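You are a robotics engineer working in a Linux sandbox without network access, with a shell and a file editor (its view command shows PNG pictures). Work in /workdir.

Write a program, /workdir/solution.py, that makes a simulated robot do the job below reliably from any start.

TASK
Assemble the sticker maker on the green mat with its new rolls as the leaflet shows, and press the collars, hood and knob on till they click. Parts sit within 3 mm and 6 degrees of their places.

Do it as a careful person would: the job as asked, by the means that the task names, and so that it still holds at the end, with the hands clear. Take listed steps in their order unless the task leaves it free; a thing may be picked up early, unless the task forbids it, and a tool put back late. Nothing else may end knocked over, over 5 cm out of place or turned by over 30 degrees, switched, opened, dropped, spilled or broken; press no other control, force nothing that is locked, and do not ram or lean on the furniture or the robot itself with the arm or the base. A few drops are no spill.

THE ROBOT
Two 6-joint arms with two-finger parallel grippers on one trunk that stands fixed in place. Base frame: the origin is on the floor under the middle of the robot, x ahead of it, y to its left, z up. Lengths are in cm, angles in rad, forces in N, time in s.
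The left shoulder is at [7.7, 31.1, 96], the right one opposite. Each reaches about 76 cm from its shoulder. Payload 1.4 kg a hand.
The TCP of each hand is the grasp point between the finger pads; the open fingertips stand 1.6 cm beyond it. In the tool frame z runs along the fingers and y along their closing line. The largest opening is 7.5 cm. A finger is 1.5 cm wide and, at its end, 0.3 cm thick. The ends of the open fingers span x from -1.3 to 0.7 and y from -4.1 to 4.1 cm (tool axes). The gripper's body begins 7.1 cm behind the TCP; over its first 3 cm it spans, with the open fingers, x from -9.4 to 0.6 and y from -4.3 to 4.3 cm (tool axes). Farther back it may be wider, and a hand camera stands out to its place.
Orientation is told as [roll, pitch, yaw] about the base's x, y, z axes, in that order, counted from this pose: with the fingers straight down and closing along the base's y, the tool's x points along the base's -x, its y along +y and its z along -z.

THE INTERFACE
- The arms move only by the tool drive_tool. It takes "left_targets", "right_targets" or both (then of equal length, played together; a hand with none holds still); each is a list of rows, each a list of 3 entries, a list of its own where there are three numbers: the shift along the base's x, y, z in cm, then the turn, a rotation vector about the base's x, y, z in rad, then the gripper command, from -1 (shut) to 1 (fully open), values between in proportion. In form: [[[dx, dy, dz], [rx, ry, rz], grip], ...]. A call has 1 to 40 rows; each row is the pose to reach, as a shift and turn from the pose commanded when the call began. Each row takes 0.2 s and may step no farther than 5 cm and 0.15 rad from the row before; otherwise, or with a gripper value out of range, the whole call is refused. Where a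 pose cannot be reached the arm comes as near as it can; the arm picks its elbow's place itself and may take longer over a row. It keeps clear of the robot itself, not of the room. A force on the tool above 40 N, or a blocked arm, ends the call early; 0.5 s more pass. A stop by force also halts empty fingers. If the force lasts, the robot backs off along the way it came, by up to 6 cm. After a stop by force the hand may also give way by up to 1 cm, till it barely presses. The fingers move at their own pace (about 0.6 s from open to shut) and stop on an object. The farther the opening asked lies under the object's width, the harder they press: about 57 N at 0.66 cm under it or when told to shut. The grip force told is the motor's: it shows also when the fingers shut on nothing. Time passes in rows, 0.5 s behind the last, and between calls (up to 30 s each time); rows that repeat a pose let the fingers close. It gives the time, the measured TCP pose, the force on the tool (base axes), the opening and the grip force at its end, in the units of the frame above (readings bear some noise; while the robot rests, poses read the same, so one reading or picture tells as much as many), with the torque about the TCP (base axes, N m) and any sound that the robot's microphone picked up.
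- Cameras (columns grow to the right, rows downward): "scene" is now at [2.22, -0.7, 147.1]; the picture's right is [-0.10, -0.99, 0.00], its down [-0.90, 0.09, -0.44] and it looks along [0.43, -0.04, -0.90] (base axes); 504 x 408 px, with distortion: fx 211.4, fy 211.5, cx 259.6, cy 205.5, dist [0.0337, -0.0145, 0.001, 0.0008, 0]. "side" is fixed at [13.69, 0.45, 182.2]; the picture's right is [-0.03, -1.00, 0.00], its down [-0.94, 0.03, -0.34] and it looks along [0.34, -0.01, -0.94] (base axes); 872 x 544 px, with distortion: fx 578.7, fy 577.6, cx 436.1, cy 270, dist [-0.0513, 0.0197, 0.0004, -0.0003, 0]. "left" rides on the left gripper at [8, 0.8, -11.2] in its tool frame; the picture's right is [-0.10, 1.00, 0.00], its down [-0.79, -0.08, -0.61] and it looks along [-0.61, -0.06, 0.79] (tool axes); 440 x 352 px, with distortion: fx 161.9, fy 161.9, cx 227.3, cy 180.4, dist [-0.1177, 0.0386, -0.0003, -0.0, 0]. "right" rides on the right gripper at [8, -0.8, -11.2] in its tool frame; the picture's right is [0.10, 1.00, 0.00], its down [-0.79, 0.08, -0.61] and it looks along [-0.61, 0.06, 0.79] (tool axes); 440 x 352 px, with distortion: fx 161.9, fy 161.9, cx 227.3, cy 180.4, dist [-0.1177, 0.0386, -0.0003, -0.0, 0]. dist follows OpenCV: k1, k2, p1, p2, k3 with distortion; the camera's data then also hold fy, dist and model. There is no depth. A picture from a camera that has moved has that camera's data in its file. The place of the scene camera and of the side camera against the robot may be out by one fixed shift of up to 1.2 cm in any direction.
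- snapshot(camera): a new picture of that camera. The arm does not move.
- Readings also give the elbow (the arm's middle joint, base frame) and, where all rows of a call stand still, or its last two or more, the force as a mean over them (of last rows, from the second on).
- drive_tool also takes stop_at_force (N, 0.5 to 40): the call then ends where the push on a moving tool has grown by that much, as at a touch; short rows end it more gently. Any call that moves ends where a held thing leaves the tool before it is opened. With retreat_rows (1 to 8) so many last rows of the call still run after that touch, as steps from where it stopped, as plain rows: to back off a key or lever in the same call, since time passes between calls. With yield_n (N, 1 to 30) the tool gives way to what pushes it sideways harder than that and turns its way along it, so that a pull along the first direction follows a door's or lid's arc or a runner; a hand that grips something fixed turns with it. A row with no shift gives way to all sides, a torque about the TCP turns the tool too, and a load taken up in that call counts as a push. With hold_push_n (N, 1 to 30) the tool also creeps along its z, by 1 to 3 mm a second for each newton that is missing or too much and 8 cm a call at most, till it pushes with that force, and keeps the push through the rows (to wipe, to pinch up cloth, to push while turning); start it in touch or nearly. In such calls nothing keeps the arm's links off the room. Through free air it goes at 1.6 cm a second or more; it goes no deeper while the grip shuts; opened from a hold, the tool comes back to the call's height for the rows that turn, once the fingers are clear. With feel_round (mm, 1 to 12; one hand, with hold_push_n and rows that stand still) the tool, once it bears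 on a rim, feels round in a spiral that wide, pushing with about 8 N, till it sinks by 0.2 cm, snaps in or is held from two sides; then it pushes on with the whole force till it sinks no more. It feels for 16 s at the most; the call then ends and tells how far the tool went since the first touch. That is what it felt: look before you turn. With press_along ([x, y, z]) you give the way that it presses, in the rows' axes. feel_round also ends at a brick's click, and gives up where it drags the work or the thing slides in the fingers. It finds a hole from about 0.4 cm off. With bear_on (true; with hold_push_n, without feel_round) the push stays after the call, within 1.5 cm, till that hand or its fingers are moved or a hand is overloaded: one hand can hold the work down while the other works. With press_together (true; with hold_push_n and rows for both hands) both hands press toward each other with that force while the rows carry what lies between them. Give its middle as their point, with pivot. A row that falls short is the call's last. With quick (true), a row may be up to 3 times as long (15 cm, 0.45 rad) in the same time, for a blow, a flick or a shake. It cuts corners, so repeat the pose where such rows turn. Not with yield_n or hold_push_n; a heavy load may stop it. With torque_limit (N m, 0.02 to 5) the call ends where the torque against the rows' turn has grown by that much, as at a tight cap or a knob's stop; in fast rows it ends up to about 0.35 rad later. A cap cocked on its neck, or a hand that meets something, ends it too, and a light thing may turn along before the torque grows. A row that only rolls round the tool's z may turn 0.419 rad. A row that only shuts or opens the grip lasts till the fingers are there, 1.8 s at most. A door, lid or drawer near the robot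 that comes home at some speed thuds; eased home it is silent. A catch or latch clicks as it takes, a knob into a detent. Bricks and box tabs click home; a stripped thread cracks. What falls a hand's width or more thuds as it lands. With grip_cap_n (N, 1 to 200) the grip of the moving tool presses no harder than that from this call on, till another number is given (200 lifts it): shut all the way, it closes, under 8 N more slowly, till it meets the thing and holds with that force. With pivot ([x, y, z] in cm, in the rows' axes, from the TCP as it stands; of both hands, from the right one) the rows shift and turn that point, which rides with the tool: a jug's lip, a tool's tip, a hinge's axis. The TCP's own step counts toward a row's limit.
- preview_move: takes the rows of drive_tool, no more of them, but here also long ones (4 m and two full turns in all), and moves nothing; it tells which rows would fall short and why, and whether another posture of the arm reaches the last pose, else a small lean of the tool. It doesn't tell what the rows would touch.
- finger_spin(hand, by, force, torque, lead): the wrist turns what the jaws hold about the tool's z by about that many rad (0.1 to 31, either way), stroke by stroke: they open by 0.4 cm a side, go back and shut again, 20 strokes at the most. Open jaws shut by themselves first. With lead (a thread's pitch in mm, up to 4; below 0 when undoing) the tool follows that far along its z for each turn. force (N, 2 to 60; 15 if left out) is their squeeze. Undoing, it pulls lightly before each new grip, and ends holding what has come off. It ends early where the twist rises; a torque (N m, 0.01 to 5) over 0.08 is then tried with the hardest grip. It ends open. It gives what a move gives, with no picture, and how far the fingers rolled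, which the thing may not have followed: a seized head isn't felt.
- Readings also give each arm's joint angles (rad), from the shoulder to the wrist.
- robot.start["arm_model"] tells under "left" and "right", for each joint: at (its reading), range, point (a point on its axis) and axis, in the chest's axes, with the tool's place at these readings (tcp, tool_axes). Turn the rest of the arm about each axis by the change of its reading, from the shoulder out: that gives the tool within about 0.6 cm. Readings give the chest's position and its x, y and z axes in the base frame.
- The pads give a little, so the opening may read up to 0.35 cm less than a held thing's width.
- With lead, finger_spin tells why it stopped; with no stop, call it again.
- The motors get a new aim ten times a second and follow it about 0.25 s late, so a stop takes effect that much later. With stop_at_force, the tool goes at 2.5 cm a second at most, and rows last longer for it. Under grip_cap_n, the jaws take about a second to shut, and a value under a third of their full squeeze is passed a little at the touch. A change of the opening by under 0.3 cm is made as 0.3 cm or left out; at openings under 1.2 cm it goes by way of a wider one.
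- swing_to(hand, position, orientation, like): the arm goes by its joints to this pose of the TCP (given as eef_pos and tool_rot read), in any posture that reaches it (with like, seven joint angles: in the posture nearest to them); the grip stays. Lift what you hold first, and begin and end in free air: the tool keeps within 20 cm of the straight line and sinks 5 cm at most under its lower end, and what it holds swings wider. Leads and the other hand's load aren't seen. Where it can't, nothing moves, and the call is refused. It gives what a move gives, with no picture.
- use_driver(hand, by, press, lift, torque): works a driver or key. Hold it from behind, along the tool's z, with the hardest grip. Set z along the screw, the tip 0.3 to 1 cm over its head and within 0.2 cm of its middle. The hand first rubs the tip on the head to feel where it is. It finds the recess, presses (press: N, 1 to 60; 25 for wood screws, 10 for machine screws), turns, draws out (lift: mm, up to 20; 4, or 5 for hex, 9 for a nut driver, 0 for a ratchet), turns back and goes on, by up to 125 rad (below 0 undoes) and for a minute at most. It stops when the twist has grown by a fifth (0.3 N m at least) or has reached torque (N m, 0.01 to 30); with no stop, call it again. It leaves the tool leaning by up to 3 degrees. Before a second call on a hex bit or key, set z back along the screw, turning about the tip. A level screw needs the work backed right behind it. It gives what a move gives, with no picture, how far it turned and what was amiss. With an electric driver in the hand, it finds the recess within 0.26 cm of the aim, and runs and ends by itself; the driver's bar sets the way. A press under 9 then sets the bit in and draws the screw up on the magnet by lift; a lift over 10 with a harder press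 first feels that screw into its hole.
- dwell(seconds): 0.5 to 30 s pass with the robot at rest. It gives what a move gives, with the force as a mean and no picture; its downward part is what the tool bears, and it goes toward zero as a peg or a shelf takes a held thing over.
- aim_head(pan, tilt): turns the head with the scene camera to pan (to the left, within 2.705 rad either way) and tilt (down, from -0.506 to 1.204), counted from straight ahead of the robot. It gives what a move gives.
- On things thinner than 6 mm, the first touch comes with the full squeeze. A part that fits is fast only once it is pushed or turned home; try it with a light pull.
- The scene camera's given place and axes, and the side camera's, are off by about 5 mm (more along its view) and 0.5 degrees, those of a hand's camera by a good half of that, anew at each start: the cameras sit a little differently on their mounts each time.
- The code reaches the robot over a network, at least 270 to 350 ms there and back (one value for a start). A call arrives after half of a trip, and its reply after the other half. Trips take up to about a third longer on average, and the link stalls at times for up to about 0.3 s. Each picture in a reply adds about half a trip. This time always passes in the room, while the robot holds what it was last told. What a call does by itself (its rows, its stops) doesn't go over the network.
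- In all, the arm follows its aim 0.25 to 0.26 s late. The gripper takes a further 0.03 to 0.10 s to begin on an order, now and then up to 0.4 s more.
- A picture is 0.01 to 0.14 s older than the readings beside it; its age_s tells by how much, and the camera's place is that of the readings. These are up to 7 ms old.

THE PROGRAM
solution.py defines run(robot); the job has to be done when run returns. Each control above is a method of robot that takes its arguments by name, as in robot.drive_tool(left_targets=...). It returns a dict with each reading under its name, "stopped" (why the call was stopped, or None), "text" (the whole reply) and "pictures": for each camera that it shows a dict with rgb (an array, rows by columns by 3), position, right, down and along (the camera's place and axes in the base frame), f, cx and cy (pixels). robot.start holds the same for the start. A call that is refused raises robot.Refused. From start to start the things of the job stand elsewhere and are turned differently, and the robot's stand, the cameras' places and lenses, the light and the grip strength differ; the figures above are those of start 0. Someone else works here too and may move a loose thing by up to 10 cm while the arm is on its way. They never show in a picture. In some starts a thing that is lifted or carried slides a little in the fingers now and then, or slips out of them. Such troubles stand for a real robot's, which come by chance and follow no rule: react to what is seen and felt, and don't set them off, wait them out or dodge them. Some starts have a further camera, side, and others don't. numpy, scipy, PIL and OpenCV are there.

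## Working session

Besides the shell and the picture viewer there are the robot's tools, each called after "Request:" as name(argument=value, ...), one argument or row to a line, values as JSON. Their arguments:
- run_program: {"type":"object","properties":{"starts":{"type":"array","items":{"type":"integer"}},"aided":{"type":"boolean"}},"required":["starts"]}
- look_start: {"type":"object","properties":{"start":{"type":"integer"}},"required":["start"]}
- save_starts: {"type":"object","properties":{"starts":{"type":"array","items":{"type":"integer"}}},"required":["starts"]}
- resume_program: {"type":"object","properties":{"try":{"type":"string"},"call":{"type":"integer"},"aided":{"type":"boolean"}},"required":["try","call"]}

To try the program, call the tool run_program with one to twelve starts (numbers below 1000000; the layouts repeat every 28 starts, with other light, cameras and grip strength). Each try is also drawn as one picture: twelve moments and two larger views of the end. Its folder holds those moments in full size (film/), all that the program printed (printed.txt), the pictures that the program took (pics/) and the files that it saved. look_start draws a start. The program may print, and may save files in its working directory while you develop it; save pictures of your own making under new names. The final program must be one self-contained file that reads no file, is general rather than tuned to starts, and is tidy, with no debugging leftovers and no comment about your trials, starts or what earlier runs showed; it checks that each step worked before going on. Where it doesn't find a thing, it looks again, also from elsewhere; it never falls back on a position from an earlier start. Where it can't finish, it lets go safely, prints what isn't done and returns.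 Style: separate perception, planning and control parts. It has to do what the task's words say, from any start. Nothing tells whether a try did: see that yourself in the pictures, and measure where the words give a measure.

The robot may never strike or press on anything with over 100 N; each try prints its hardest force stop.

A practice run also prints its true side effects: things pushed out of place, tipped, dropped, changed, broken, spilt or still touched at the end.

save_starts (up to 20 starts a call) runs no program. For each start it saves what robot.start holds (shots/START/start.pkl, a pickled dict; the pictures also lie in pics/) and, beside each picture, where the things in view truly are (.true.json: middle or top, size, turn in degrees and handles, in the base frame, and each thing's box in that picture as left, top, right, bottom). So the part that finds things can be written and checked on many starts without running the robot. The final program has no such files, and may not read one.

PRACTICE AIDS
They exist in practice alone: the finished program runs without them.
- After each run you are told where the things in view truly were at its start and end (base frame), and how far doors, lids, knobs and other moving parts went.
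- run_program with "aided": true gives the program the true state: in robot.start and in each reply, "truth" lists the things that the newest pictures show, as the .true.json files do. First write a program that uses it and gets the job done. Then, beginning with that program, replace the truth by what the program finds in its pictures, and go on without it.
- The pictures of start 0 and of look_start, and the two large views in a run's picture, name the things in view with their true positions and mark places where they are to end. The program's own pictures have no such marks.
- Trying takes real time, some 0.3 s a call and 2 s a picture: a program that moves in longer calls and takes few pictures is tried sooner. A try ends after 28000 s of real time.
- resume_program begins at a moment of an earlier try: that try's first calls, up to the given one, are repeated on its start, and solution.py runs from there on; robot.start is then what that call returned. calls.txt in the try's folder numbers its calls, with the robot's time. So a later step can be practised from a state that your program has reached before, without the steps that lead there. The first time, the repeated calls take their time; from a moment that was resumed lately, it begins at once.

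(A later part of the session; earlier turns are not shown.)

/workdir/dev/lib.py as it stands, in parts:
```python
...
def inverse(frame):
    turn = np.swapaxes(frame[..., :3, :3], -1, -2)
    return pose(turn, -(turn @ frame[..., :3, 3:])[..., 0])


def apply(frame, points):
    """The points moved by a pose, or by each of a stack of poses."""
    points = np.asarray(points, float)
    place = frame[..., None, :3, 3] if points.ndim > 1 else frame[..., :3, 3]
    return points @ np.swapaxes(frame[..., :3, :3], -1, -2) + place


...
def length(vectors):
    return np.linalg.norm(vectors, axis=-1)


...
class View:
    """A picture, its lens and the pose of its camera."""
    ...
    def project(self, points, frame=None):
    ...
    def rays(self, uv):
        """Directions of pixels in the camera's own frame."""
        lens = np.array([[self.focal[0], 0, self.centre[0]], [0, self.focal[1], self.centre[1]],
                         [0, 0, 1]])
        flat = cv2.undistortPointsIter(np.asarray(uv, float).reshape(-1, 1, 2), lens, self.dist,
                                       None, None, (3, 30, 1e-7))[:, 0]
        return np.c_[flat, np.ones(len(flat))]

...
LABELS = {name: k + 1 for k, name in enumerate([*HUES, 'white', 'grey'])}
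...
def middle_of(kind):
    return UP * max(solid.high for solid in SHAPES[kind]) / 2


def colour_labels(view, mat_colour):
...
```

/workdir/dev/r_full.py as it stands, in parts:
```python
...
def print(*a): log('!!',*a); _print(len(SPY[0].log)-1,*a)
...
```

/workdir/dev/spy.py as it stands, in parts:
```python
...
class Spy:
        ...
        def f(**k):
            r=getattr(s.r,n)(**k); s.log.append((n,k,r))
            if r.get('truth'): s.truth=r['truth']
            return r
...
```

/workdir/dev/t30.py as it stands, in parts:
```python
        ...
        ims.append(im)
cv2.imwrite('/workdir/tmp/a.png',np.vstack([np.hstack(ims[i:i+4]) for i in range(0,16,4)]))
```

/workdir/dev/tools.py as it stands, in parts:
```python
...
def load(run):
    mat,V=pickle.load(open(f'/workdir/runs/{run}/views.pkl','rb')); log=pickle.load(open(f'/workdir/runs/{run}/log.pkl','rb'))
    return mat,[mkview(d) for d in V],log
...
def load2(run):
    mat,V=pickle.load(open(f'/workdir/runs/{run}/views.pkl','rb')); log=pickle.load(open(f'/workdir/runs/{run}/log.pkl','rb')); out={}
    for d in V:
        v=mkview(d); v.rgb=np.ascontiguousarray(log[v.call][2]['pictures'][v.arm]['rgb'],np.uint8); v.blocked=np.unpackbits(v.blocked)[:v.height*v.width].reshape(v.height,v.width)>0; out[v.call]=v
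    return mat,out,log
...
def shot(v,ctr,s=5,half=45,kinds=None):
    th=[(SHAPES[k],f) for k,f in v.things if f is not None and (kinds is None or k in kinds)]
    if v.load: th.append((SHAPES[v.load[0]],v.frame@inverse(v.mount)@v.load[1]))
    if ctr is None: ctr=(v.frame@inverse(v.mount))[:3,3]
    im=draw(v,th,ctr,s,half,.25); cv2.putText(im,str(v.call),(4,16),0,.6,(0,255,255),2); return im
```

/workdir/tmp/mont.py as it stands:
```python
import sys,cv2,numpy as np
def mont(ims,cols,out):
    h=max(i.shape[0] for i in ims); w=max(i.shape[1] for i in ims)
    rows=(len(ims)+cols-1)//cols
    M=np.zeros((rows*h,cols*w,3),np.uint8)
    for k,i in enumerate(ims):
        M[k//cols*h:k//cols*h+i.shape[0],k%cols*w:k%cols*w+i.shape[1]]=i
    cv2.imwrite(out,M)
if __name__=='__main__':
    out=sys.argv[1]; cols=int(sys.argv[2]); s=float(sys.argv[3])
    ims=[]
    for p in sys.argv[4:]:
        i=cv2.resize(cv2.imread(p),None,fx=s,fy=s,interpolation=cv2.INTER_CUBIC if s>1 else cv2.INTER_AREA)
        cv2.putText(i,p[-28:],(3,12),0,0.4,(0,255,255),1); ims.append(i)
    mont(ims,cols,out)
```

```bash
cd /workdir/dev; cat > t31.py <<'EOF'
from tools import *
import re
ims=[]
for run,calls in (('022_start1',(68,302,410,444)),('022_start2',(259,274,317)),('022_start3',(208,442,546)),('022_start7',(209,262,278,360)),('022_start6',(271,))):
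    mat,V,log=load2(run); txt=open(f'/workdir/runs/{run}/log.txt').read()
    for c in calls:
        kind=re.search(r'\n *%d !! (?:The|Note: the) (.*) is no'%c,txt).group(1); v=V[c]
        fr=[f for k,f in v.things if k==kind and f is not None]; f=min(fr,key=lambda f:length(f[:3,3]-(v.frame@inverse(v.mount))[:3,3]))
        v.labels=colour_labels(v,v.mat_colour); 
        im=shot(v,apply(f,middle_of(kind)),4,40); cv2.putText(im,run[4:]+' '+kind,(4,36),0,.6,(0,255,255),2)
        u=v.project(apply(f,middle_of(kind))).astype(int); L=v.labels[u[1]-6:u[1]+7,u[0]-6:u[0]+7]; print(run,c,kind,v.mat_colour,v.rgb[u[1]-6:u[1]+7,u[0]-6:u[0]+7].mean((0,1)),{([None]+list(LABELS))[k]:int(n) for k,n in zip(*np.unique(L,return_counts=True))})
        ims.append(im)
mont(ims,5,'/workdir/tmp/a.png')
EOF
python t31.py
```

```text
022_start1 68 roller [106. 139. 113.] [114.93 149.75 123.  ] {'mat': 169}
022_start1 302 collar [106. 141. 114.] [173.34 143.09 132.79] {None: 58, 'white': 32, 'grey': 79}
022_start1 410 knob [101. 134. 109.] [56.57 46.56 46.69] {'grey': 169}
022_start1 444 knob [104. 139. 113.] [60.72 50.2  50.46] {None: 4, 'grey': 165}
022_start2 259 collar [ 86. 119.  97.] [138.19 118.3  109.18] {None: 47, 'grey': 122}
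022_start2 274 collar [ 87. 120.  98.] [148.92 128.96 119.4 ] {None: 50, 'white': 12, 'grey': 107}
022_start2 317 collar [ 93. 128. 107.] [126.51 108.71 104.25] {None: 12, 'grey': 157}
022_start3 208 adhesive roll [ 93. 130. 106.] [ 88.9  115.25  94.22] {None: 7, 'mat': 158, 'wood': 4}
022_start3 442 collar [ 95. 131. 107.] [ 83.15 100.54  85.04] {None: 7, 'mat': 127, 'wood': 1, 'grey': 34}
022_start3 546 collar [ 93. 129. 105.] [152.28 128.31 119.98] {None: 45, 'grey': 124}
022_start7 209 collar [ 77. 104.  87.] [112.79  95.24  92.11] {None: 45, 'white': 5, 'grey': 119}
022_start7 262 collar [ 75. 102.  84.] [124.33 103.61  96.7 ] {None: 48, 'grey': 121}
022_start7 278 collar [ 81. 109.  90.] [143.84 120.8  112.84] {None: 61, 'white': 27, 'grey': 81}
022_start7 360 hood [71. 92. 75.] [90.14 70.16 66.75] {None: 35, 'grey': 134}
022_start6 271 guide [ 75. 106.  88.] [102.15  96.2   72.35] {None: 16, 'mat': 58, 'wood': 88, 'orange': 7}
```

View /workdir/tmp/a.png

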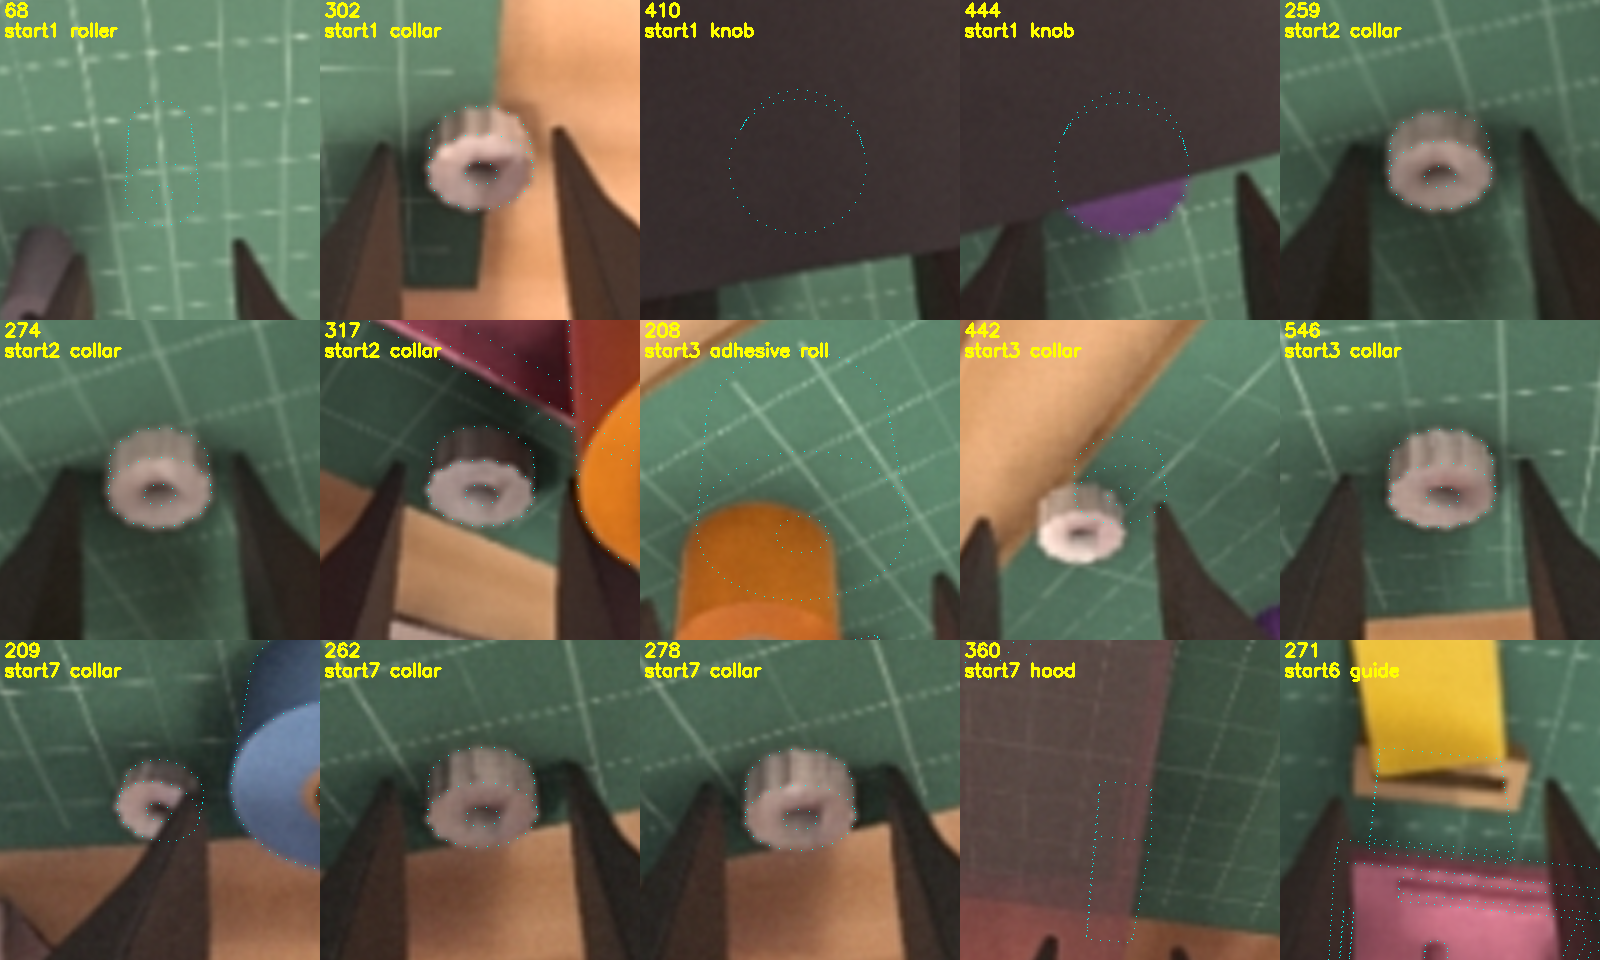

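```bash
cd /workdir/runs; grep -A12 'LEG guide' 022_start5/log.txt | head -16;  grep -A16 'LEG guide' 022_start6/log.txt | head -20; for s in 1 2 3 7 8; do grep -A40 'LEG guide' 022_start$s/log.txt | grep -e LEG.guide -e held -e touch -e pushed -e 'seated guide' | sed '/seated guide/q'; done; grep 'LEG knob' 022_start1/log.txt | head -3; cd ../dev; cat > t32.py <<'EOF'
from tools import *
ims=[]
mat,V,log=load2('022_start1')
for c in (410,444): 
    v=V[c]; ims.append(cv2.resize(v.rgb[...,::-1],(500,400))); print(apply(mat,v.eye),log[c-1][2][v.arm+'_joint angles'])
ims.append(cv2.resize(log[0][2]['pictures']['scene']['rgb'][...,::-1],(500,400)))
for run,cs in (('022_start5',(165,182,210)),('022_start6',(125,140,180))):
    mat,V,log=load2(run)
    g=[c for c in V if V[c].load and V[c].load[0]=='guide']
    for c in (g[0]-2,g[2],g[4]): ims.append(shot(V[c],None,6,42))
mont(ims,3,'/workdir/tmp/a.png')
EOF
python t32.py
```

```text
 160 LEG guide left c5.1 w3.4 take y0 p15 [-10.48  -6.  ] t0 put y-66 p15 [9.95 4.78] t0 
 162    refit guide [-0.5 0.0 -0.0 | -0.0 -0.0 -0.5] 0.77 n67 T(0.2 0.8 0.0 t0/0) 
 164    refit guide [0.3 0.2 -0.0 | -0.0 -0.0 -0.7] 0.60 n71 T(-0.0 0.6 0.0 t0/0) 
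 167    refit guide [3.2 -0.5 0.0 | -0.0 0.0 1.5] 0.52 n88 T(-3.2 1.1 -0.0 t0/0) 
 168    grasp [1.4 -0.6 2.6 | -0.4 -0.3 0.5]
 170    held [-1.6 -1.5 -2.6 | 2.5 -0.3 8.4] [0.0 0.0 0.0 | 0.0 0.0 0.0] 3.31
 172    inhand [4.3 2.3 -10.1 | 0.3 3.8 -0.8] 0.58>0.65/0.68 n70 w3.27 T(-1.8 1.7 -0.0 t0/1) 
 174    inhand [4.6 1.3 -7.0 | 0.5 3.8 -0.7] 0.33>0.35/0.68 n73 w3.27 T(0.9 1.2 0.1 t1/0) 
 174    refit base [-0.3 -0.2 -0.0 | 0.0 -0.0 -0.0] 0.67 n699  
 176    inhand [-4.6 1.2 1.3 | 0.0 -9.2 0.4] 0.42>0.53/0.68 n72 w3.27 T(1.5 0.4 0.2 t0/0) 
 176    refit base [-0.0 -0.0 -0.0 | -0.0 -0.0 0.0] 0.67 n675  
 178    hover [0.2 0.5 12.0 | -0.1 0.1 -0.2]
 179    touch [0.3 -0.7 10.5 | -0.0 -0.1 -0.1]
--
 321 LEG guide left c5.1 w3.4 take y0 p15 [-10.09  -6.1 ] t0 put y-66 p15 [9.93 4.76] t0 
 323    refit guide [1.7 2.5 0.0 | 0.0 0.0 -1.0] 0.53 n67 T(-1.8 0.2 10.0 t0/0) 
 115 LEG guide left c4.8 w3.4 take y0 p5 [-10.48  -5.98] t0 put y-92 p5 [-3.53 -0.29] t0 
 117    refit guide [-0.6 0.1 0.0 | 0.0 0.0 -0.2] 0.63 n68 T(-0.5 -0.1 0.0 t0/0) 
 119    refit guide [0.2 -0.2 0.0 | -0.0 0.0 0.6] 0.67 n74 T(-0.7 0.1 0.0 t0/0) 
 122    refit guide [0.0 0.0 -0.0 | 0.0 -0.0 -0.0] 0.55 n72 T(-0.7 0.1 0.0 t0/0) 
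 122    grasp [0.6 0.2 1.9 | -0.1 -0.1 -0.2]
 124    held [-2.2 -0.1 -2.4 | 1.3 -0.0 13.1] [0.0 0.0 0.0 | 0.0 0.0 0.0] 3.3
 126    inhand [3.3 -0.9 -5.8 | -0.6 -5.3 0.3] 0.30>0.39/0.34 n66 w3.30 T(-1.2 0.8 -0.5 t0/0) 
 128    inhand [4.9 -0.6 -1.3 | 0.2 20.3 -0.3] 0.33>0.71/0.34 n71 w3.30 T(-0.6 1.4 -0.1 t0/0) 
 128    refit base [-0.2 0.2 0.0 | -0.0 -0.0 -0.0] 0.66 n615  
 131    inhand [-2.4 -0.6 -4.5 | 0.0 -16.1 0.1] 0.30>0.62/0.34 n58 w3.30 T(-0.6 1.4 0.4 t0/0) 
 131    refit base [0.1 0.1 0.0 | -0.0 -0.0 0.1] 0.64 n598  
 133    hover [-1.1 -0.4 15.5 | -0.1 -0.0 -0.1]
 134    touch [0.6 -1.1 10.7 | -0.2 -0.1 0.0]
 135    press 0 [-1.8, 0.5, 4.0]
 136    pushed [0.5 -2.1 10.7 | -0.4 0.0 -0.1]
 140    hover [1.2 -0.8 17.6 | -0.2 -0.3 0.1]
 141    touch [1.7 -0.9 11.1 | -0.3 -0.6 0.2]
 105 LEG guide right c4.7 w3.4 take y-0 p5 [-10.47  -5.99] t0 put y-0 p5 [ 1.91 -5.59] t0 
 115    held [0.1 1.4 -0.5 | -0.0 0.2 -0.5] [0.0 0.0 0.0 | 0.0 0.0 0.0] 3.28
 124    touch [0.7 0.5 10.9 | 0.3 -0.0 -0.0]
 126    pushed [0.2 0.5 10.7 | 0.1 0.1 0.1]
 132    touch [1.3 0.8 10.8 | 0.3 -0.4 0.1]
 134    pushed [1.6 0.4 10.8 | 0.0 -0.4 -0.1]
 139    touch [1.3 1.0 10.9 | 0.3 -0.5 -0.1]
 141    pushed [1.5 0.9 10.9 | 0.4 -0.6 0.1]
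 148    touch [1.3 0.4 10.5 | 0.4 -0.4 -0.2]
 150    pushed [1.8 0.3 10.8 | 0.3 -0.2 -0.0]
 155    touch [1.7 1.3 10.5 | 0.2 -0.4 -0.1]
 157    pushed [2.0 1.4 10.6 | 0.2 -0.4 -0.1]
 162    touch [-0.2 -0.0 10.6 | 0.2 -0.1 0.0]
 164    pushed [-0.0 0.8 10.7 | 0.1 -0.3 0.1]
 170    touch [1.6 0.8 10.4 | 0.3 -0.4 0.1]
  87 LEG guide right c4.6 w3.4 take y0 p0 [-10.47  -6.01] t0 put y-0 p0 [ 1.88 -5.59] t0 
  98    held [-0.3 0.8 -1.3 | 0.0 0.2 0.9] [0.0 0.0 0.0 | 0.0 0.0 0.0] 3.28
 107    touch [-0.5 0.3 7.8 | 0.1 0.0 -0.0]
 111    seated guide [0.2 -0.3 -1.0 | 0.2 0.3 0.0] 0.82 n41 T(-0.4 0.3 1.0 t0/0)  [0.82, 0.6, 0.58, 0.46, 0.39, 0.34]
 149 LEG guide left c4.9 w3.4 take y-0 p5 [-10.48  -6.02] t0 put y-104 p5 [-0.95  8.98] t0 
 160    held [-0.6 0.0 -0.9 | 0.0 0.0 -1.0] [0.0 0.0 0.0 | 0.0 0.0 0.0] 3.3
 171    touch [1.5 -0.6 9.5 | -0.3 -0.5 0.0]
 173    pushed [1.3 -0.3 3.0 | -0.1 -0.3 0.0]
 179    seated guide [-0.4 -0.3 -1.0 | 0.0 -0.3 -0.0] 0.85 n47 T(0.0 0.4 1.0 t0/0)  [0.85, 0.61, 0.6, 0.4, 0.33, 0.3]
 120 LEG guide right c4.7 w3.4 take y-0 p5 [-10.48  -6.01] t0 put y-0 p5 [ 1.89 -5.59] t0 
 132    held [0.7 -1.1 0.1 | -0.2 0.1 -1.5] [0.0 0.0 0.0 | 0.0 0.0 0.0] 3.3
 143    touch [-0.6 -0.8 7.7 | 0.0 0.0 -0.1]
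 149    seated guide [0.2 0.5 -0.5 | -0.4 -0.2 -1.4] 0.80 n42 T(-0.1 0.0 0.5 t0/0)  [0.8, 0.57, 0.55, 0.42, 0.31, 0.38]
 108 LEG guide left c4.8 w3.4 take y0 p10 [-10.48  -6.01] t0 put y-30 p10 [-0.07 -0.06] t0 
 119    held [0.6 -0.3 -1.3 | -0.4 0.2 -2.7] [0.0 0.0 0.0 | 0.0 0.0 0.0] 3.3
 129    touch [0.1 -0.3 9.8 | -0.3 0.1 0.2]
 131    pushed [-0.3 -1.6 2.3 | -0.3 0.3 0.3]
 137    seated guide [0.2 0.5 -0.3 | -0.3 -0.3 -0.7] 0.89 n50 T(-0.2 -0.2 0.3 t0/1)  [0.89, 0.65, 0.44, 0.52, 0.51, 0.37]
 406 LEG knob left c9.2 w3.3 take y-5 p11 [-16.24   5.84] t26 put y-80 p-15 [-12.   4.] t0 relay
 423 LEG knob left c9.3 w3.3 take y-1 p9 [-16.27   5.84] t24 put y-80 p-15 [-12.   4.] t0 relay
 440 LEG knob left c9.2 w3.3 take y-9 p8 [-16.28   5.83] t24 put y-80 p-15 [-12.   4.] t0 relay
[12.43 10.5  88.64] [0.855, 0.295, 0.0, 2.293, 0.449, 1.677, 0.759]
[13.01 10.52 89.26] [0.855, 0.349, 0.0, 2.222, 0.534, 1.665, 0.702]
```

View /workdir/tmp/a.png

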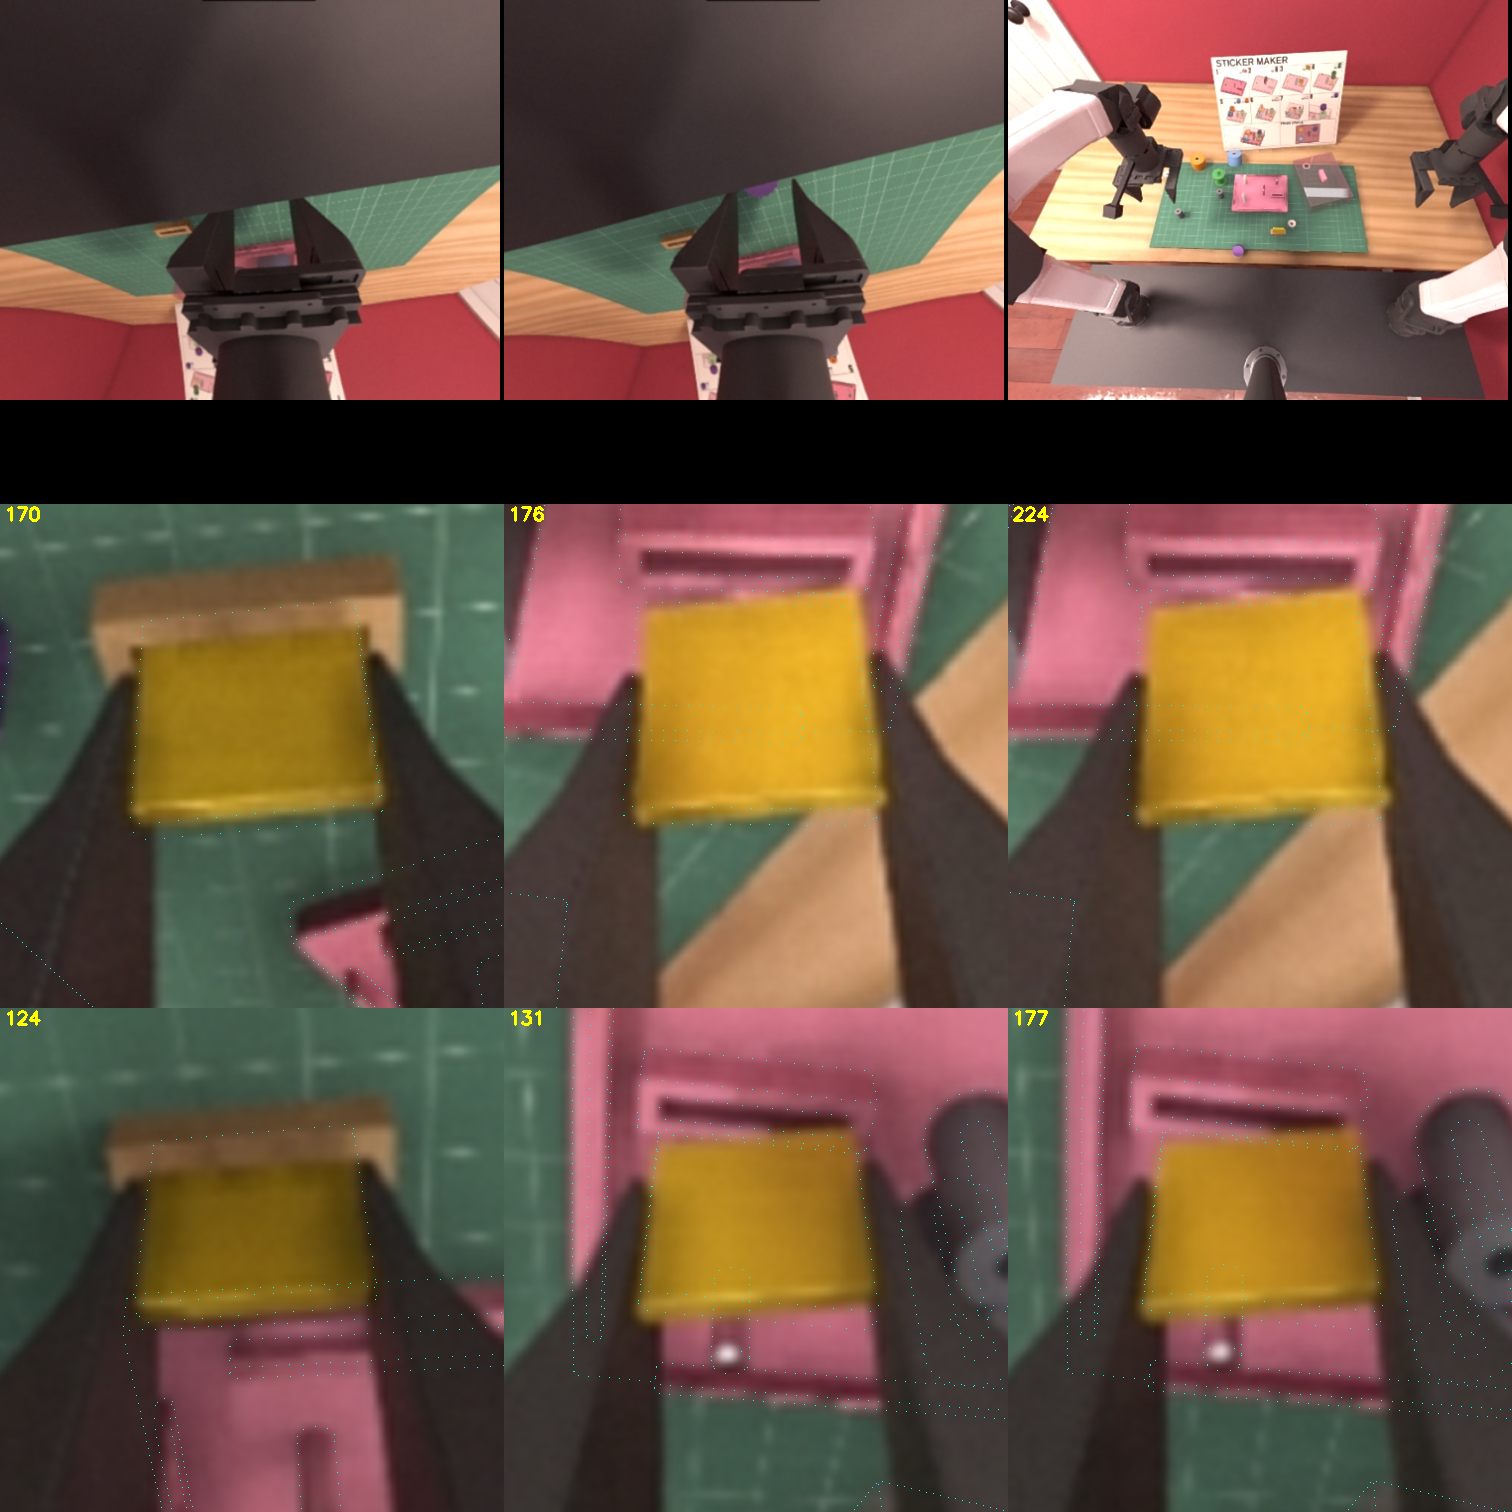

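```bash
cd /workdir/dev; cat > slides.py <<'EOF'
import re,sys,glob
for f in sorted(sum([glob.glob(f'/workdir/runs/{a}*/log.txt') for a in sys.argv[1:]],[])):
    kind=None; was=False
    for l in open(f):
        if 'LEG' in l: kind=l.split()[2]; was=False
        m=re.search(r'inhand.*T\((\S+) (\S+) (\S+) t(\d+)/(\d+)',l)
        if m:
            x,y,z,a,b=map(float,m.groups()); bad=abs(z)>2.2 or max(abs(x),abs(y))>3.5 or abs(a-b)>2.5
            if bad and not was: print(f.split('/')[3],kind,l.strip())
            was=bad
        if 'slipped' in l: print(f.split('/')[3],kind,l.strip())
EOF
python slides.py 021 022; sed -n '/LEG adhesive/,+22p' ../runs/022_start2/log.txt | head -30; cat > t33.py <<'EOF'
from tools import *
log=pickle.load(open('/workdir/runs/022_start1/log.pkl','rb'))
ims=[]
for cam in ('scene','side'):
    if cam not in log[0][2]['pictures']: continue
    v=View(log[0][2]['pictures'][cam]); im=cv2.resize(v.rgb[...,::-1],None,fx=2 if cam=='scene' else 1.2,fy=2 if cam=='scene' else 1.2); ims.append(im)
mat,V,log=load2('022_start1')
for c in (410,444,427):
    v=V[c]; fr=mat@v.frame; dark=(v.rgb.astype(int)[...,1]-v.rgb[...,0])>8
    pts=[(x,np.argmax(dark[:,x])) for x in (60,100,140,300,340,380)]
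    r=v.rays(np.array(pts,float))@fr[:3,:3].T; print(c,fr[:3,3],(r[:,0]/-r[:,2]))
mont(ims,2,'/workdir/tmp/a.png')
EOF
python t33.py
```

```text
021_start11 guide 102    inhand [1.2 0.2 4.3 | 0.1 7.5 0.1] 0.71>0.86/0.85 n54 w3.31 T(-0.7 0.0 2.7 t1/0)
021_start11 collar 264    inhand [-0.1 0.1 -0.9 | 0.1 -3.4 0.1] 0.60>0.64/0.62 n44 w2.28 T(2.0 -0.2 -2.2 t1/28)
021_start11 collar 315    inhand [0.8 -0.0 -1.8 | 0.0 -2.6 0.0] 0.67>0.72/0.68 n44 w2.28 T(1.5 -1.8 -2.7 t0/23)
021_start11 collar 341    inhand [-0.0 0.0 -1.3 | 0.1 -5.1 0.0] 0.70>0.75/0.69 n39 w2.24 T(1.6 -1.8 -2.2 t0/22)
021_start11 collar 365    inhand [0.0 0.0 -0.6 | 0.2 -2.5 0.1] 0.68>0.74/0.60 n42 w2.24 T(2.1 -2.1 -3.8 t1/22)
021_start11 collar 387    inhand [0.3 0.2 -1.1 | 0.2 -2.2 0.1] 0.72>0.75/0.58 n44 w2.28 T(1.9 -1.7 -3.0 t0/24)
021_start14 guide 117    inhand [-6.1 -0.0 -1.1 | 0.1 -11.5 -0.2] 0.46>0.72/0.79 n50 w3.30 T(-2.1 0.6 7.1 t13/1)
021_start14 guide 134 !! Note: the guide slipped out of the fingers.
021_start7 guide 132 !! Note: the guide slipped out of the fingers.
021_start8 guide 128    inhand [-0.8 0.2 -3.2 | -0.1 -6.8 0.1] 0.49>0.90/0.83 n55 w3.30 T(-4.6 -0.1 6.7 t9/1)
022_start2 adhesive 178 !! Note: the adhesive roll slipped out of the fingers.
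022_start3 adhesive 228    inhand [-0.0 -0.1 0.1 | -0.1 0.1 0.0] 0.80>0.80/0.85 n110 w4.90 T(25.0 -12.3 41.3 t4/3) OFFGRID
022_start3 adhesive 247    inhand [-1.2 -0.1 0.0 | 0.3 -3.5 -0.1] 0.89>0.92/0.85 n108 w4.90 T(-0.5 -0.3 0.3 t4/1)
022_start3 collar 468    inhand [0.3 -0.0 -0.4 | 0.0 -0.9 0.0] 0.64>0.65/0.66 n45 w2.27 T(-1.5 -1.8 4.5 t0/6)
022_start3 collar 530    inhand [0.1 0.0 -0.2 | 0.1 -0.1 -0.3] 0.85>0.86/0.93 n37 w2.27 T(-8.6 -7.9 -5.6 t6/6) OFFGRID
022_start5 roller 128    inhand [-1.1 0.0 0.7 | -0.2 0.1 -0.2] 0.85>0.87/0.54 n36 w1.86 T(1.9 -0.6 -1.7 t179/1)
022_start5 roller 145    inhand [0.9 0.3 -0.5 | -0.2 1.0 0.0] 0.61>0.59/0.71 n46 w1.82 T(1.3 -0.9 0.2 t179/1)
022_start5 guide 334    inhand [3.0 0.6 -3.1 | 0.5 7.0 -0.8] 0.44>0.45/0.48 n55 w3.27 T(-10.9 0.6 9.8 t1/1)
022_start6 guide 216    inhand [-2.1 -0.7 -5.5 | 0.2 -21.1 -0.0] 0.12>0.64/0.34 n55 w3.28 T(-1.1 1.2 -1.6 t3/0)
022_start8 hood 309    inhand [3.7 -0.1 4.5 | 0.2 1.0 -0.2] 0.20>0.49/0.59 n161 w1.34 T(1.8 1.4 -9.3 t2/2)
022_start8 hood 364 !! Note: the hood slipped out of the fingers.
 145 LEG adhesive roll left c9.7 w5.0 take y-2 p22 [16.43 15.77] t18 put y-20 p40 [10. 18.] t0 relay
 147    refit adhesive roll [-0.0 -0.1 0.0 | -0.1 0.0 0.1] 0.69 n479 T(0.7 -0.6 0.5 t18/18) 
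 149    refit adhesive roll [-0.0 -0.0 -0.0 | -0.1 0.0 -0.5] 0.68 n478 T(0.7 -0.5 0.5 t18/18) 
 152    refit adhesive roll [-0.1 -0.0 0.1 | -0.3 -0.1 -0.6] 0.66 n483 T(0.8 -0.5 0.3 t18/18) 
 152    grasp [0.0 0.0 -0.1 | -0.3 -0.3 -0.5]
 154    held [0.6 0.0 -0.6 | 0.3 -0.4 0.4] [0.0 0.0 0.0 | -0.1 -0.0 0.1] 4.82
 156    inhand [0.2 -0.0 -0.1 | 0.1 0.1 -0.0] 0.73>0.72/0.75 n102 w4.82 T(1.1 -1.3 -0.1 t20/20) 
 158    inhand [-0.1 -0.2 0.5 | 0.0 -0.0 -0.0] 0.80>0.81/0.75 n102 w4.82 T(2.3 -0.9 -0.2 t1/1) 
 160    inhand [-0.1 -0.2 0.4 | -0.0 0.0 0.0] 0.79>0.80/0.75 n102 w4.82 T(1.7 -0.7 -0.2 t0/0) 
 166    refit adhesive roll [0.9 -0.7 -0.0 | -0.0 -0.0 0.6] 0.85 n129 T(1.1 -0.5 0.0 t0/0) 
 166 LEG adhesive roll left c4.4 w5.0 take y-19 p15 [10.19 17.85] t0 put y-40 p15 [6.79 5.04] t0 
 168    refit adhesive roll [-0.1 0.1 0.0 | -0.0 -0.0 0.6] 0.84 n128 T(1.2 -0.6 -0.0 t0/0) 
 170    refit adhesive roll [-0.0 -0.1 0.0 | -0.0 -0.0 0.6] 0.81 n130 T(1.2 -0.5 -0.0 t0/0) 
 173    refit adhesive roll [0.1 -0.0 0.0 | -0.0 -0.0 0.7] 0.83 n133 T(1.1 -0.5 -0.0 t0/0) 
 173    grasp [-0.5 0.2 -1.2 | 0.1 0.2 0.5]
 175    held [0.4 0.0 0.5 | -0.2 0.0 -0.8] [0.0 0.0 0.0 | -0.0 0.0 0.0] 4.82
 177    inhand [0.7 0.0 -0.7 | -0.0 0.4 0.0] 0.88>0.89/0.86 n108 w4.82 T(1.0 -0.9 -0.1 t2/1) 
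 178 !! Note: the left hand was stopped (stopped in row 5 (left hand): the held thing left the tool; the commanded pose is now the measured one).
 178 !! Note: the adhesive roll slipped out of the fingers.
 186 LEG adhesive roll left c4.4 w5.0 take y-25 p15 [ 9.94 16.75] t0 put y-40 p15 [6.79 5.04] t0 
 188    refit adhesive roll [-0.1 0.0 0.0 | -0.0 -0.0 0.8] 0.84 n128 T(0.7 -0.6 -0.0 t0/0) 
 190    refit adhesive roll [-0.1 -0.1 0.0 | -0.0 -0.0 0.3] 0.84 n130 T(0.8 -0.5 -0.0 t0/0) 
 193    refit adhesive roll [0.0 0.0 0.0 | -0.0 -0.0 0.8] 0.83 n134 T(0.8 -0.5 -0.0 t0/0) 
410 [12.43 10.5  88.64] [1.1  1.11 1.35 1.11 1.13 1.12]
444 [13.01 10.52 89.26] [0.76 0.77 0.77 0.78 0.79 0.79]
427 [12.89  9.84 89.  ] [0.86 0.86 0.87 0.88 0.88 0.88]
```

View /workdir/runs/022_start8/film.png

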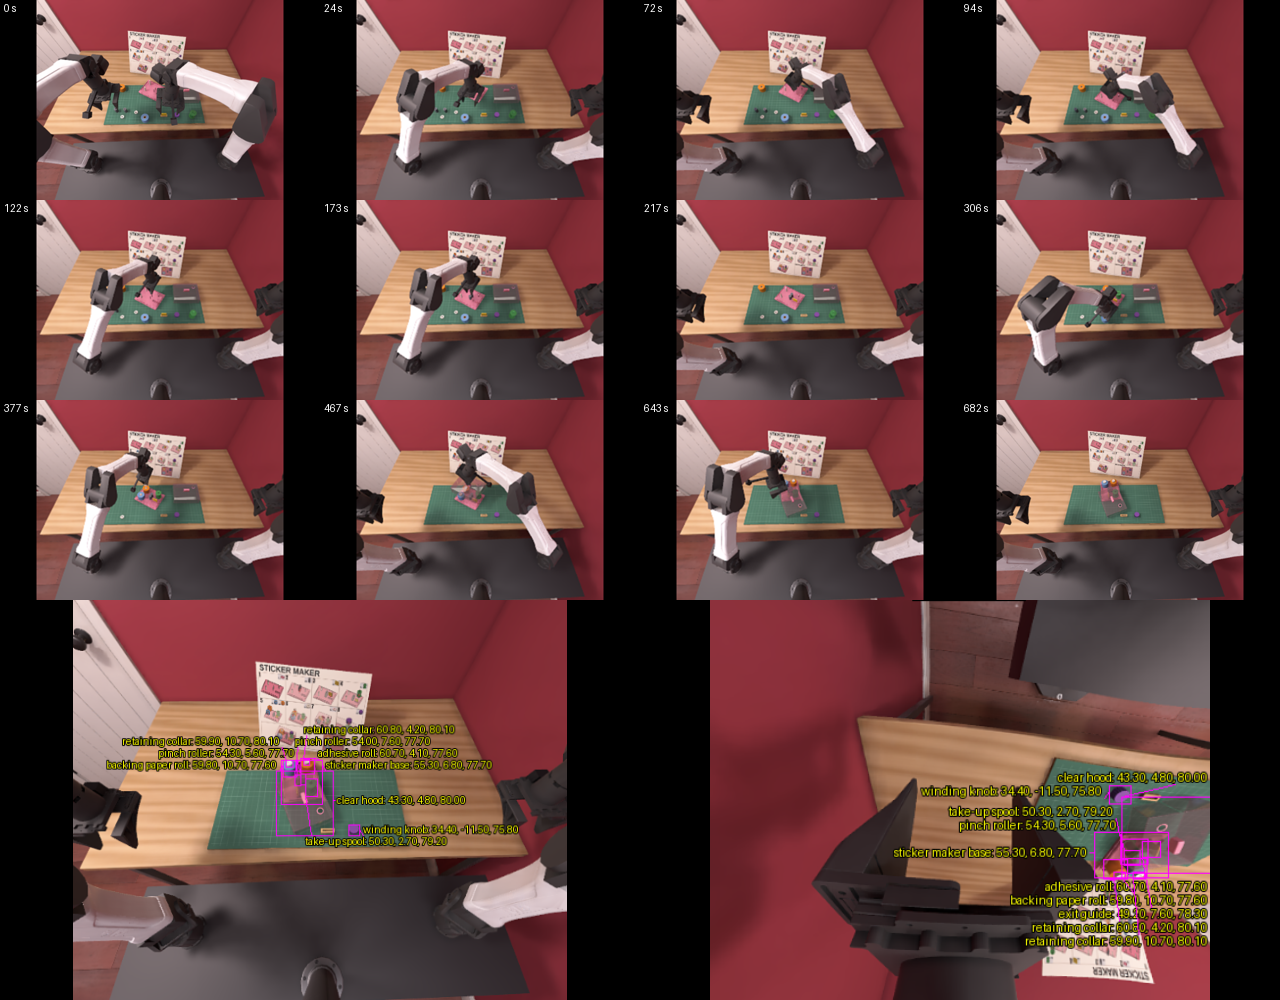

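```bash
cd /workdir/runs; awk '$1>=208 && $1<=262' 022_start3/log.txt | grep -v 'press '; echo ...;  awk '$1>=425 && $1<=545' 022_start3/log.txt | grep -v -e 'press ' -e hover -e pushed; grep short 022_start*/log.txt | cut -c1-150 | head -30; grep LEG 022_start0/log.txt
```

```text
 208 !! The adhesive roll is no longer where it was.
 208 !! Note: the adhesive roll has been moved.
 215 LEG adhesive roll left c4.9 w5.0 take y-15 p20 [-9.19 13.71] t0 put y-24 p20 [8.15 1.57] t0 
 217    refit adhesive roll [-0.2 0.1 0.0 | -0.0 -0.0 0.5] 0.89 n131 T(0.1 -0.2 -0.0 t0/0) 
 219    refit adhesive roll [0.0 -0.1 0.0 | 0.0 -0.0 1.0] 0.89 n133 T(0.0 -0.2 -0.0 t0/0) 
 222    refit adhesive roll [-0.0 0.0 0.0 | -0.0 -0.0 0.5] 0.87 n133 T(0.1 -0.2 -0.0 t0/0) 
 222    grasp [0.6 0.9 -1.1 | -0.3 -0.2 0.6]
 224    held [-0.2 0.0 1.1 | -0.4 -0.3 -1.1] [0.0 0.1 0.0 | -0.3 0.0 0.1] 4.9
 226    inhand [0.3 -0.1 -0.3 | -0.0 0.2 0.0] 0.83>0.84/0.85 n109 w4.90 T(-0.4 -0.5 -0.1 t1/1) 
 228    inhand [-0.0 -0.1 0.1 | -0.1 0.1 0.0] 0.80>0.80/0.85 n110 w4.90 T(25.0 -12.3 41.3 t4/3) OFFGRID
 228    refit base [0.3 -0.7 -0.0 | -0.0 0.0 -0.4] 0.16 n461  OFFGRID
 228 !! Note: the base is not where it was.
 231    inhand [0.1 -0.3 -0.1 | 0.3 0.2 -0.1] 0.86>0.89/0.85 n109 w4.90 T(0.7 -0.4 1.2 t11/11) 
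 233    inhand [-0.2 -0.2 0.2 | 0.2 0.0 -0.1] 0.79>0.80/0.85 n109 w4.90 T(-0.5 -0.3 -0.6 t7/7) 
 235    inhand [-0.3 -0.0 0.4 | -0.1 -0.0 0.0] 0.86>0.86/0.85 n108 w4.90 T(0.1 -0.0 -0.4 t7/7) 
 237    inhand [0.1 -0.2 0.0 | 0.2 0.2 -0.1] 0.77>0.79/0.85 n109 w4.90 T(-0.3 -0.2 -0.6 t1/1) 
 237    refit base [-0.0 -0.1 0.0 | -0.0 -0.0 -0.0] 0.65 n452  
 240 !! Note: the hand does not get to the place of the adhesive roll.
 243    inhand [-0.0 -0.1 0.1 | 0.0 0.1 -0.0] 0.78>0.79/0.85 n109 w4.90 T(-0.5 -0.1 0.1 t2/2) 
 247    inhand [-1.2 -0.1 0.0 | 0.3 -3.5 -0.1] 0.89>0.92/0.85 n108 w4.90 T(-0.5 -0.3 0.3 t4/1) 
 253    refit adhesive roll [-0.9 -1.5 0.0 | -0.0 -0.0 1.2] 0.87 n129 T(0.2 -0.2 -0.0 t0/0) 
 253 LEG adhesive roll left c4.8 w5.0 take y-39 p25 [-2.02 -6.18] t0 put y-24 p25 [8.16 1.63] t0 
 255    refit adhesive roll [-0.0 -0.1 0.0 | -0.0 -0.0 1.4] 0.89 n132 T(0.2 -0.1 -0.0 t0/0) 
 257    refit adhesive roll [0.1 -0.0 0.0 | -0.0 -0.0 2.0] 0.87 n131 T(0.1 -0.0 -0.0 t0/0) 
 261    refit adhesive roll [0.0 -0.1 0.0 | -0.0 -0.0 0.1] 0.87 n130 T(0.1 0.1 -0.0 t0/0) 
 261    grasp [0.7 0.0 -2.0 | -0.2 -0.2 0.1]
...
 427    touch [-1.6 0.7 38.2 | -0.1 -0.1 0.1]
 434    touch [0.4 -1.2 34.8 | 0.1 -0.2 -0.1]
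 437    lowered [0.1 0.3 -0.7 | 0.1 0.1 -0.1]
 437    pressed [0.1 0.3 -0.7 | 0.1 0.1 -0.1]
 440    seated backing roll [-0.4 -0.2 0.1 | -0.1 0.0 0.0] 0.92 n86 T(0.2 -0.1 -0.3 t0/0)  [0.92, 0.92, 0.35, 0.36, 0.27, 0.24]
 440 LEG collar left c5.1 w2.4 take y-55 p24 [-15.17 -12.57] t1 put y-24 p25 [7.96 1.64] t0 
 442 !! The collar is no longer where it was.
 442 !! Note: the collar has been moved.
 456 LEG collar right c9.7 w2.4 take y62 p4 [-15.07 -12.41] t14 put y40 p-10 [-12. -14.] t0 relay
 458    refit collar [-0.3 -0.3 -0.9 | -3.8 2.9 0.5] 0.64 n210 T(-0.6 -0.9 1.2 t0/10) 
 460    refit collar [-0.4 -0.8 0.1 | -5.7 2.8 -0.4] 0.65 n218 T(-0.4 -0.6 1.1 t0/3) 
 464    refit collar [0.1 0.3 -0.8 | -1.0 0.5 0.1] 0.65 n220 T(-0.5 -0.9 1.9 t0/2) 
 464    grasp [0.1 -0.4 -1.1 | -0.8 0.6 0.3]
 466    held [-1.9 0.0 3.3 | 0.2 -2.6 -1.1] [-0.0 -2.1 0.2 | 9.3 -0.0 2.1] 2.27
 468    inhand [0.3 -0.0 -0.4 | 0.0 -0.9 0.0] 0.64>0.65/0.66 n45 w2.27 T(-1.5 -1.8 4.5 t0/6) 
 470    inhand [2.2 -0.1 -5.1 | -0.1 -14.9 -0.0] 0.60>0.63/0.66 n46 w2.27 T(-2.1 -1.4 4.9 t5/1) 
 472    inhand [2.7 -0.3 -5.7 | -0.1 -14.3 -0.0] 0.69>0.60/0.66 n46 w2.27 T(-1.9 -1.5 5.4 t6/0) 
 477    refit collar [0.0 -0.1 -0.0 | 0.0 -0.0 -0.0] 0.75 n54 T(-0.4 -0.5 0.3 t0/0) 
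 477 LEG collar left c5.1 w2.4 take y-50 p25 [-12.06 -14.05] t0 put y-24 p25 [7.96 1.64] t0 
 480    refit collar [0.2 -0.2 -0.0 | -0.0 -0.0 0.1] 0.81 n57 T(-0.6 -0.3 0.3 t0/0) 
 482    refit collar [0.0 -0.1 0.0 | -0.0 -0.0 0.2] 0.78 n57 T(-0.6 -0.1 0.2 t0/0) 
 485    refit collar [0.1 -0.1 -0.0 | 0.0 0.0 0.3] 0.75 n56 T(-0.6 -0.0 0.2 t0/0) 
 485    grasp [-0.7 0.7 -2.3 | 0.2 0.1 0.5]
 487    held [1.9 -0.0 1.0 | -0.1 0.2 -0.2] [0.0 0.1 0.0 | 0.0 -0.0 -0.0] 2.27
 489    inhand [0.1 -0.0 -0.2 | -0.2 0.6 0.1] 0.63>0.61/0.69 n48 w2.27 T(-0.2 0.2 -0.0 t1/1) 
 491    inhand [0.2 0.1 -0.5 | -0.1 2.0 0.0] 0.68>0.70/0.69 n48 w2.27 T(-0.0 -0.2 -0.0 t1/1) 
 491    refit base [-0.1 0.1 0.0 | 0.0 -0.0 0.0] 0.69 n500  
 493    inhand [4.1 0.4 -11.0 | 0.0 -6.0 0.0] 0.63>0.56/0.69 n45 w2.27 T(0.2 -0.0 -0.2 t0/0) 
 493    refit base [0.0 0.1 0.0 | -0.0 0.0 -0.1] 0.69 n508  
 496    touch [1.1 0.2 7.8 | -0.3 -0.1 -0.1]
 499    lowered [0.8 0.5 1.2 | 0.0 -0.0 -0.1]
 503    pressed [0.8 0.3 -0.2 | 0.0 0.2 0.0]
 506    seated collar [-0.0 0.1 1.0 | -0.7 -0.4 -0.0] 0.84 n57 T(0.6 -0.6 -0.6 t0/1)  [0.84, 0.84, 0.37, 0.26, 0.17, 0.23]
 512 LEG collar left c13.0 w2.4 take y-8 p25 [16.28 18.01] t35 put y-60 p54 [ 8.   21.99] t6 relay
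 514    refit collar [-0.3 -0.2 0.1 | 0.0 0.7 -0.0] 0.77 n177 T(0.7 0.2 -0.4 t35/36) 
 516    refit collar [0.5 -0.0 -0.4 | -0.1 -0.7 0.4] 0.81 n179 T(0.3 0.2 -0.1 t35/35) 
 522    refit collar [-0.0 0.0 -0.1 | -0.2 0.0 0.5] 0.80 n170 T(0.3 0.1 0.0 t35/35) 
 524    grasp [0.9 -1.0 3.2 | -0.1 -0.3 -0.0]
 526    held [2.0 0.0 -2.4 | 0.1 0.8 0.1] [0.0 0.2 0.0 | -0.2 -0.0 0.4] 2.27
 528    inhand [-0.3 0.0 0.5 | 0.1 -0.0 -0.3] 0.90>0.90/0.93 n37 w2.27 T(2.1 -0.1 -1.8 t35/37) 
 530    inhand [0.1 0.0 -0.2 | 0.1 -0.1 -0.3] 0.85>0.86/0.93 n37 w2.27 T(-8.6 -7.9 -5.6 t6/6) OFFGRID
 533    inhand [0.1 -0.0 -0.1 | 0.2 -0.1 -0.4] 0.74>0.77/0.93 n37 w2.27 T(1.1 -3.0 0.0 t4/6) 
 539    refit collar [0.8 -5.5 0.0 | -0.0 -0.0 -0.1] 0.83 n51 T(-0.8 0.1 0.2 t0/0) 
 539 LEG collar left c5.0 w2.4 take y-0 p20 [ 8.08 21.49] t0 put y-25 p20 [9.61 8.03] t0 
 541    refit collar [-0.2 0.2 -0.0 | -0.0 -0.0 -0.0] 0.81 n56 T(-0.6 -0.1 0.2 t0/0) 
 543    refit collar [-0.1 0.1 -0.0 | -0.0 -0.0 -0.0] 0.81 n57 T(-0.6 -0.2 0.3 t0/0) 
022_start0/log.txt: 151 short 127 ["right hand out of reach, approached as far as the arm can: row 8 (row 8: the arm can't take that pos"]
022_start3/log.txt: 703 short 242 ["left hand out of reach, approached as far as the arm can: row 1 (row 1: the arm can't take that pose"]
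022_start5/log.txt: 398 short 377 ['left hand out of reach, approached as far as the arm can: row 1 (row 1: the arm would meet the robot']
022_start5/log.txt: 398 short 378 ['left hand out of reach, approached as far as the arm can: row 2 (row 2: the arm would meet the robot']
022_start7/log.txt: 460 short 384 ['right hand out of reach, approached as far as the arm can: row 4 (row 4: joint 4 at its end (1 is at']
  32 LEG base right c10.0 w2.7 take y-16 p46 [ 7.23 -2.11] t0 put y-1 p46 [2. 0.] t0 
  55 LEG roller right c6.0 w2.0 take y28 p35 [-15.08  -2.62] t0 put y59 p35 [3.3  0.93] t0 
  85 LEG roller left c13.4 w2.0 take y-15 p40 [13.13 20.93] t0 put y-30 p40 [-12.   6.] t0 relay
 110 LEG roller right c7.2 w2.0 take y150 p-30 [-11.98   5.92] t0 put y-91 p-30 [ 3.26 -1.16] t0 
```

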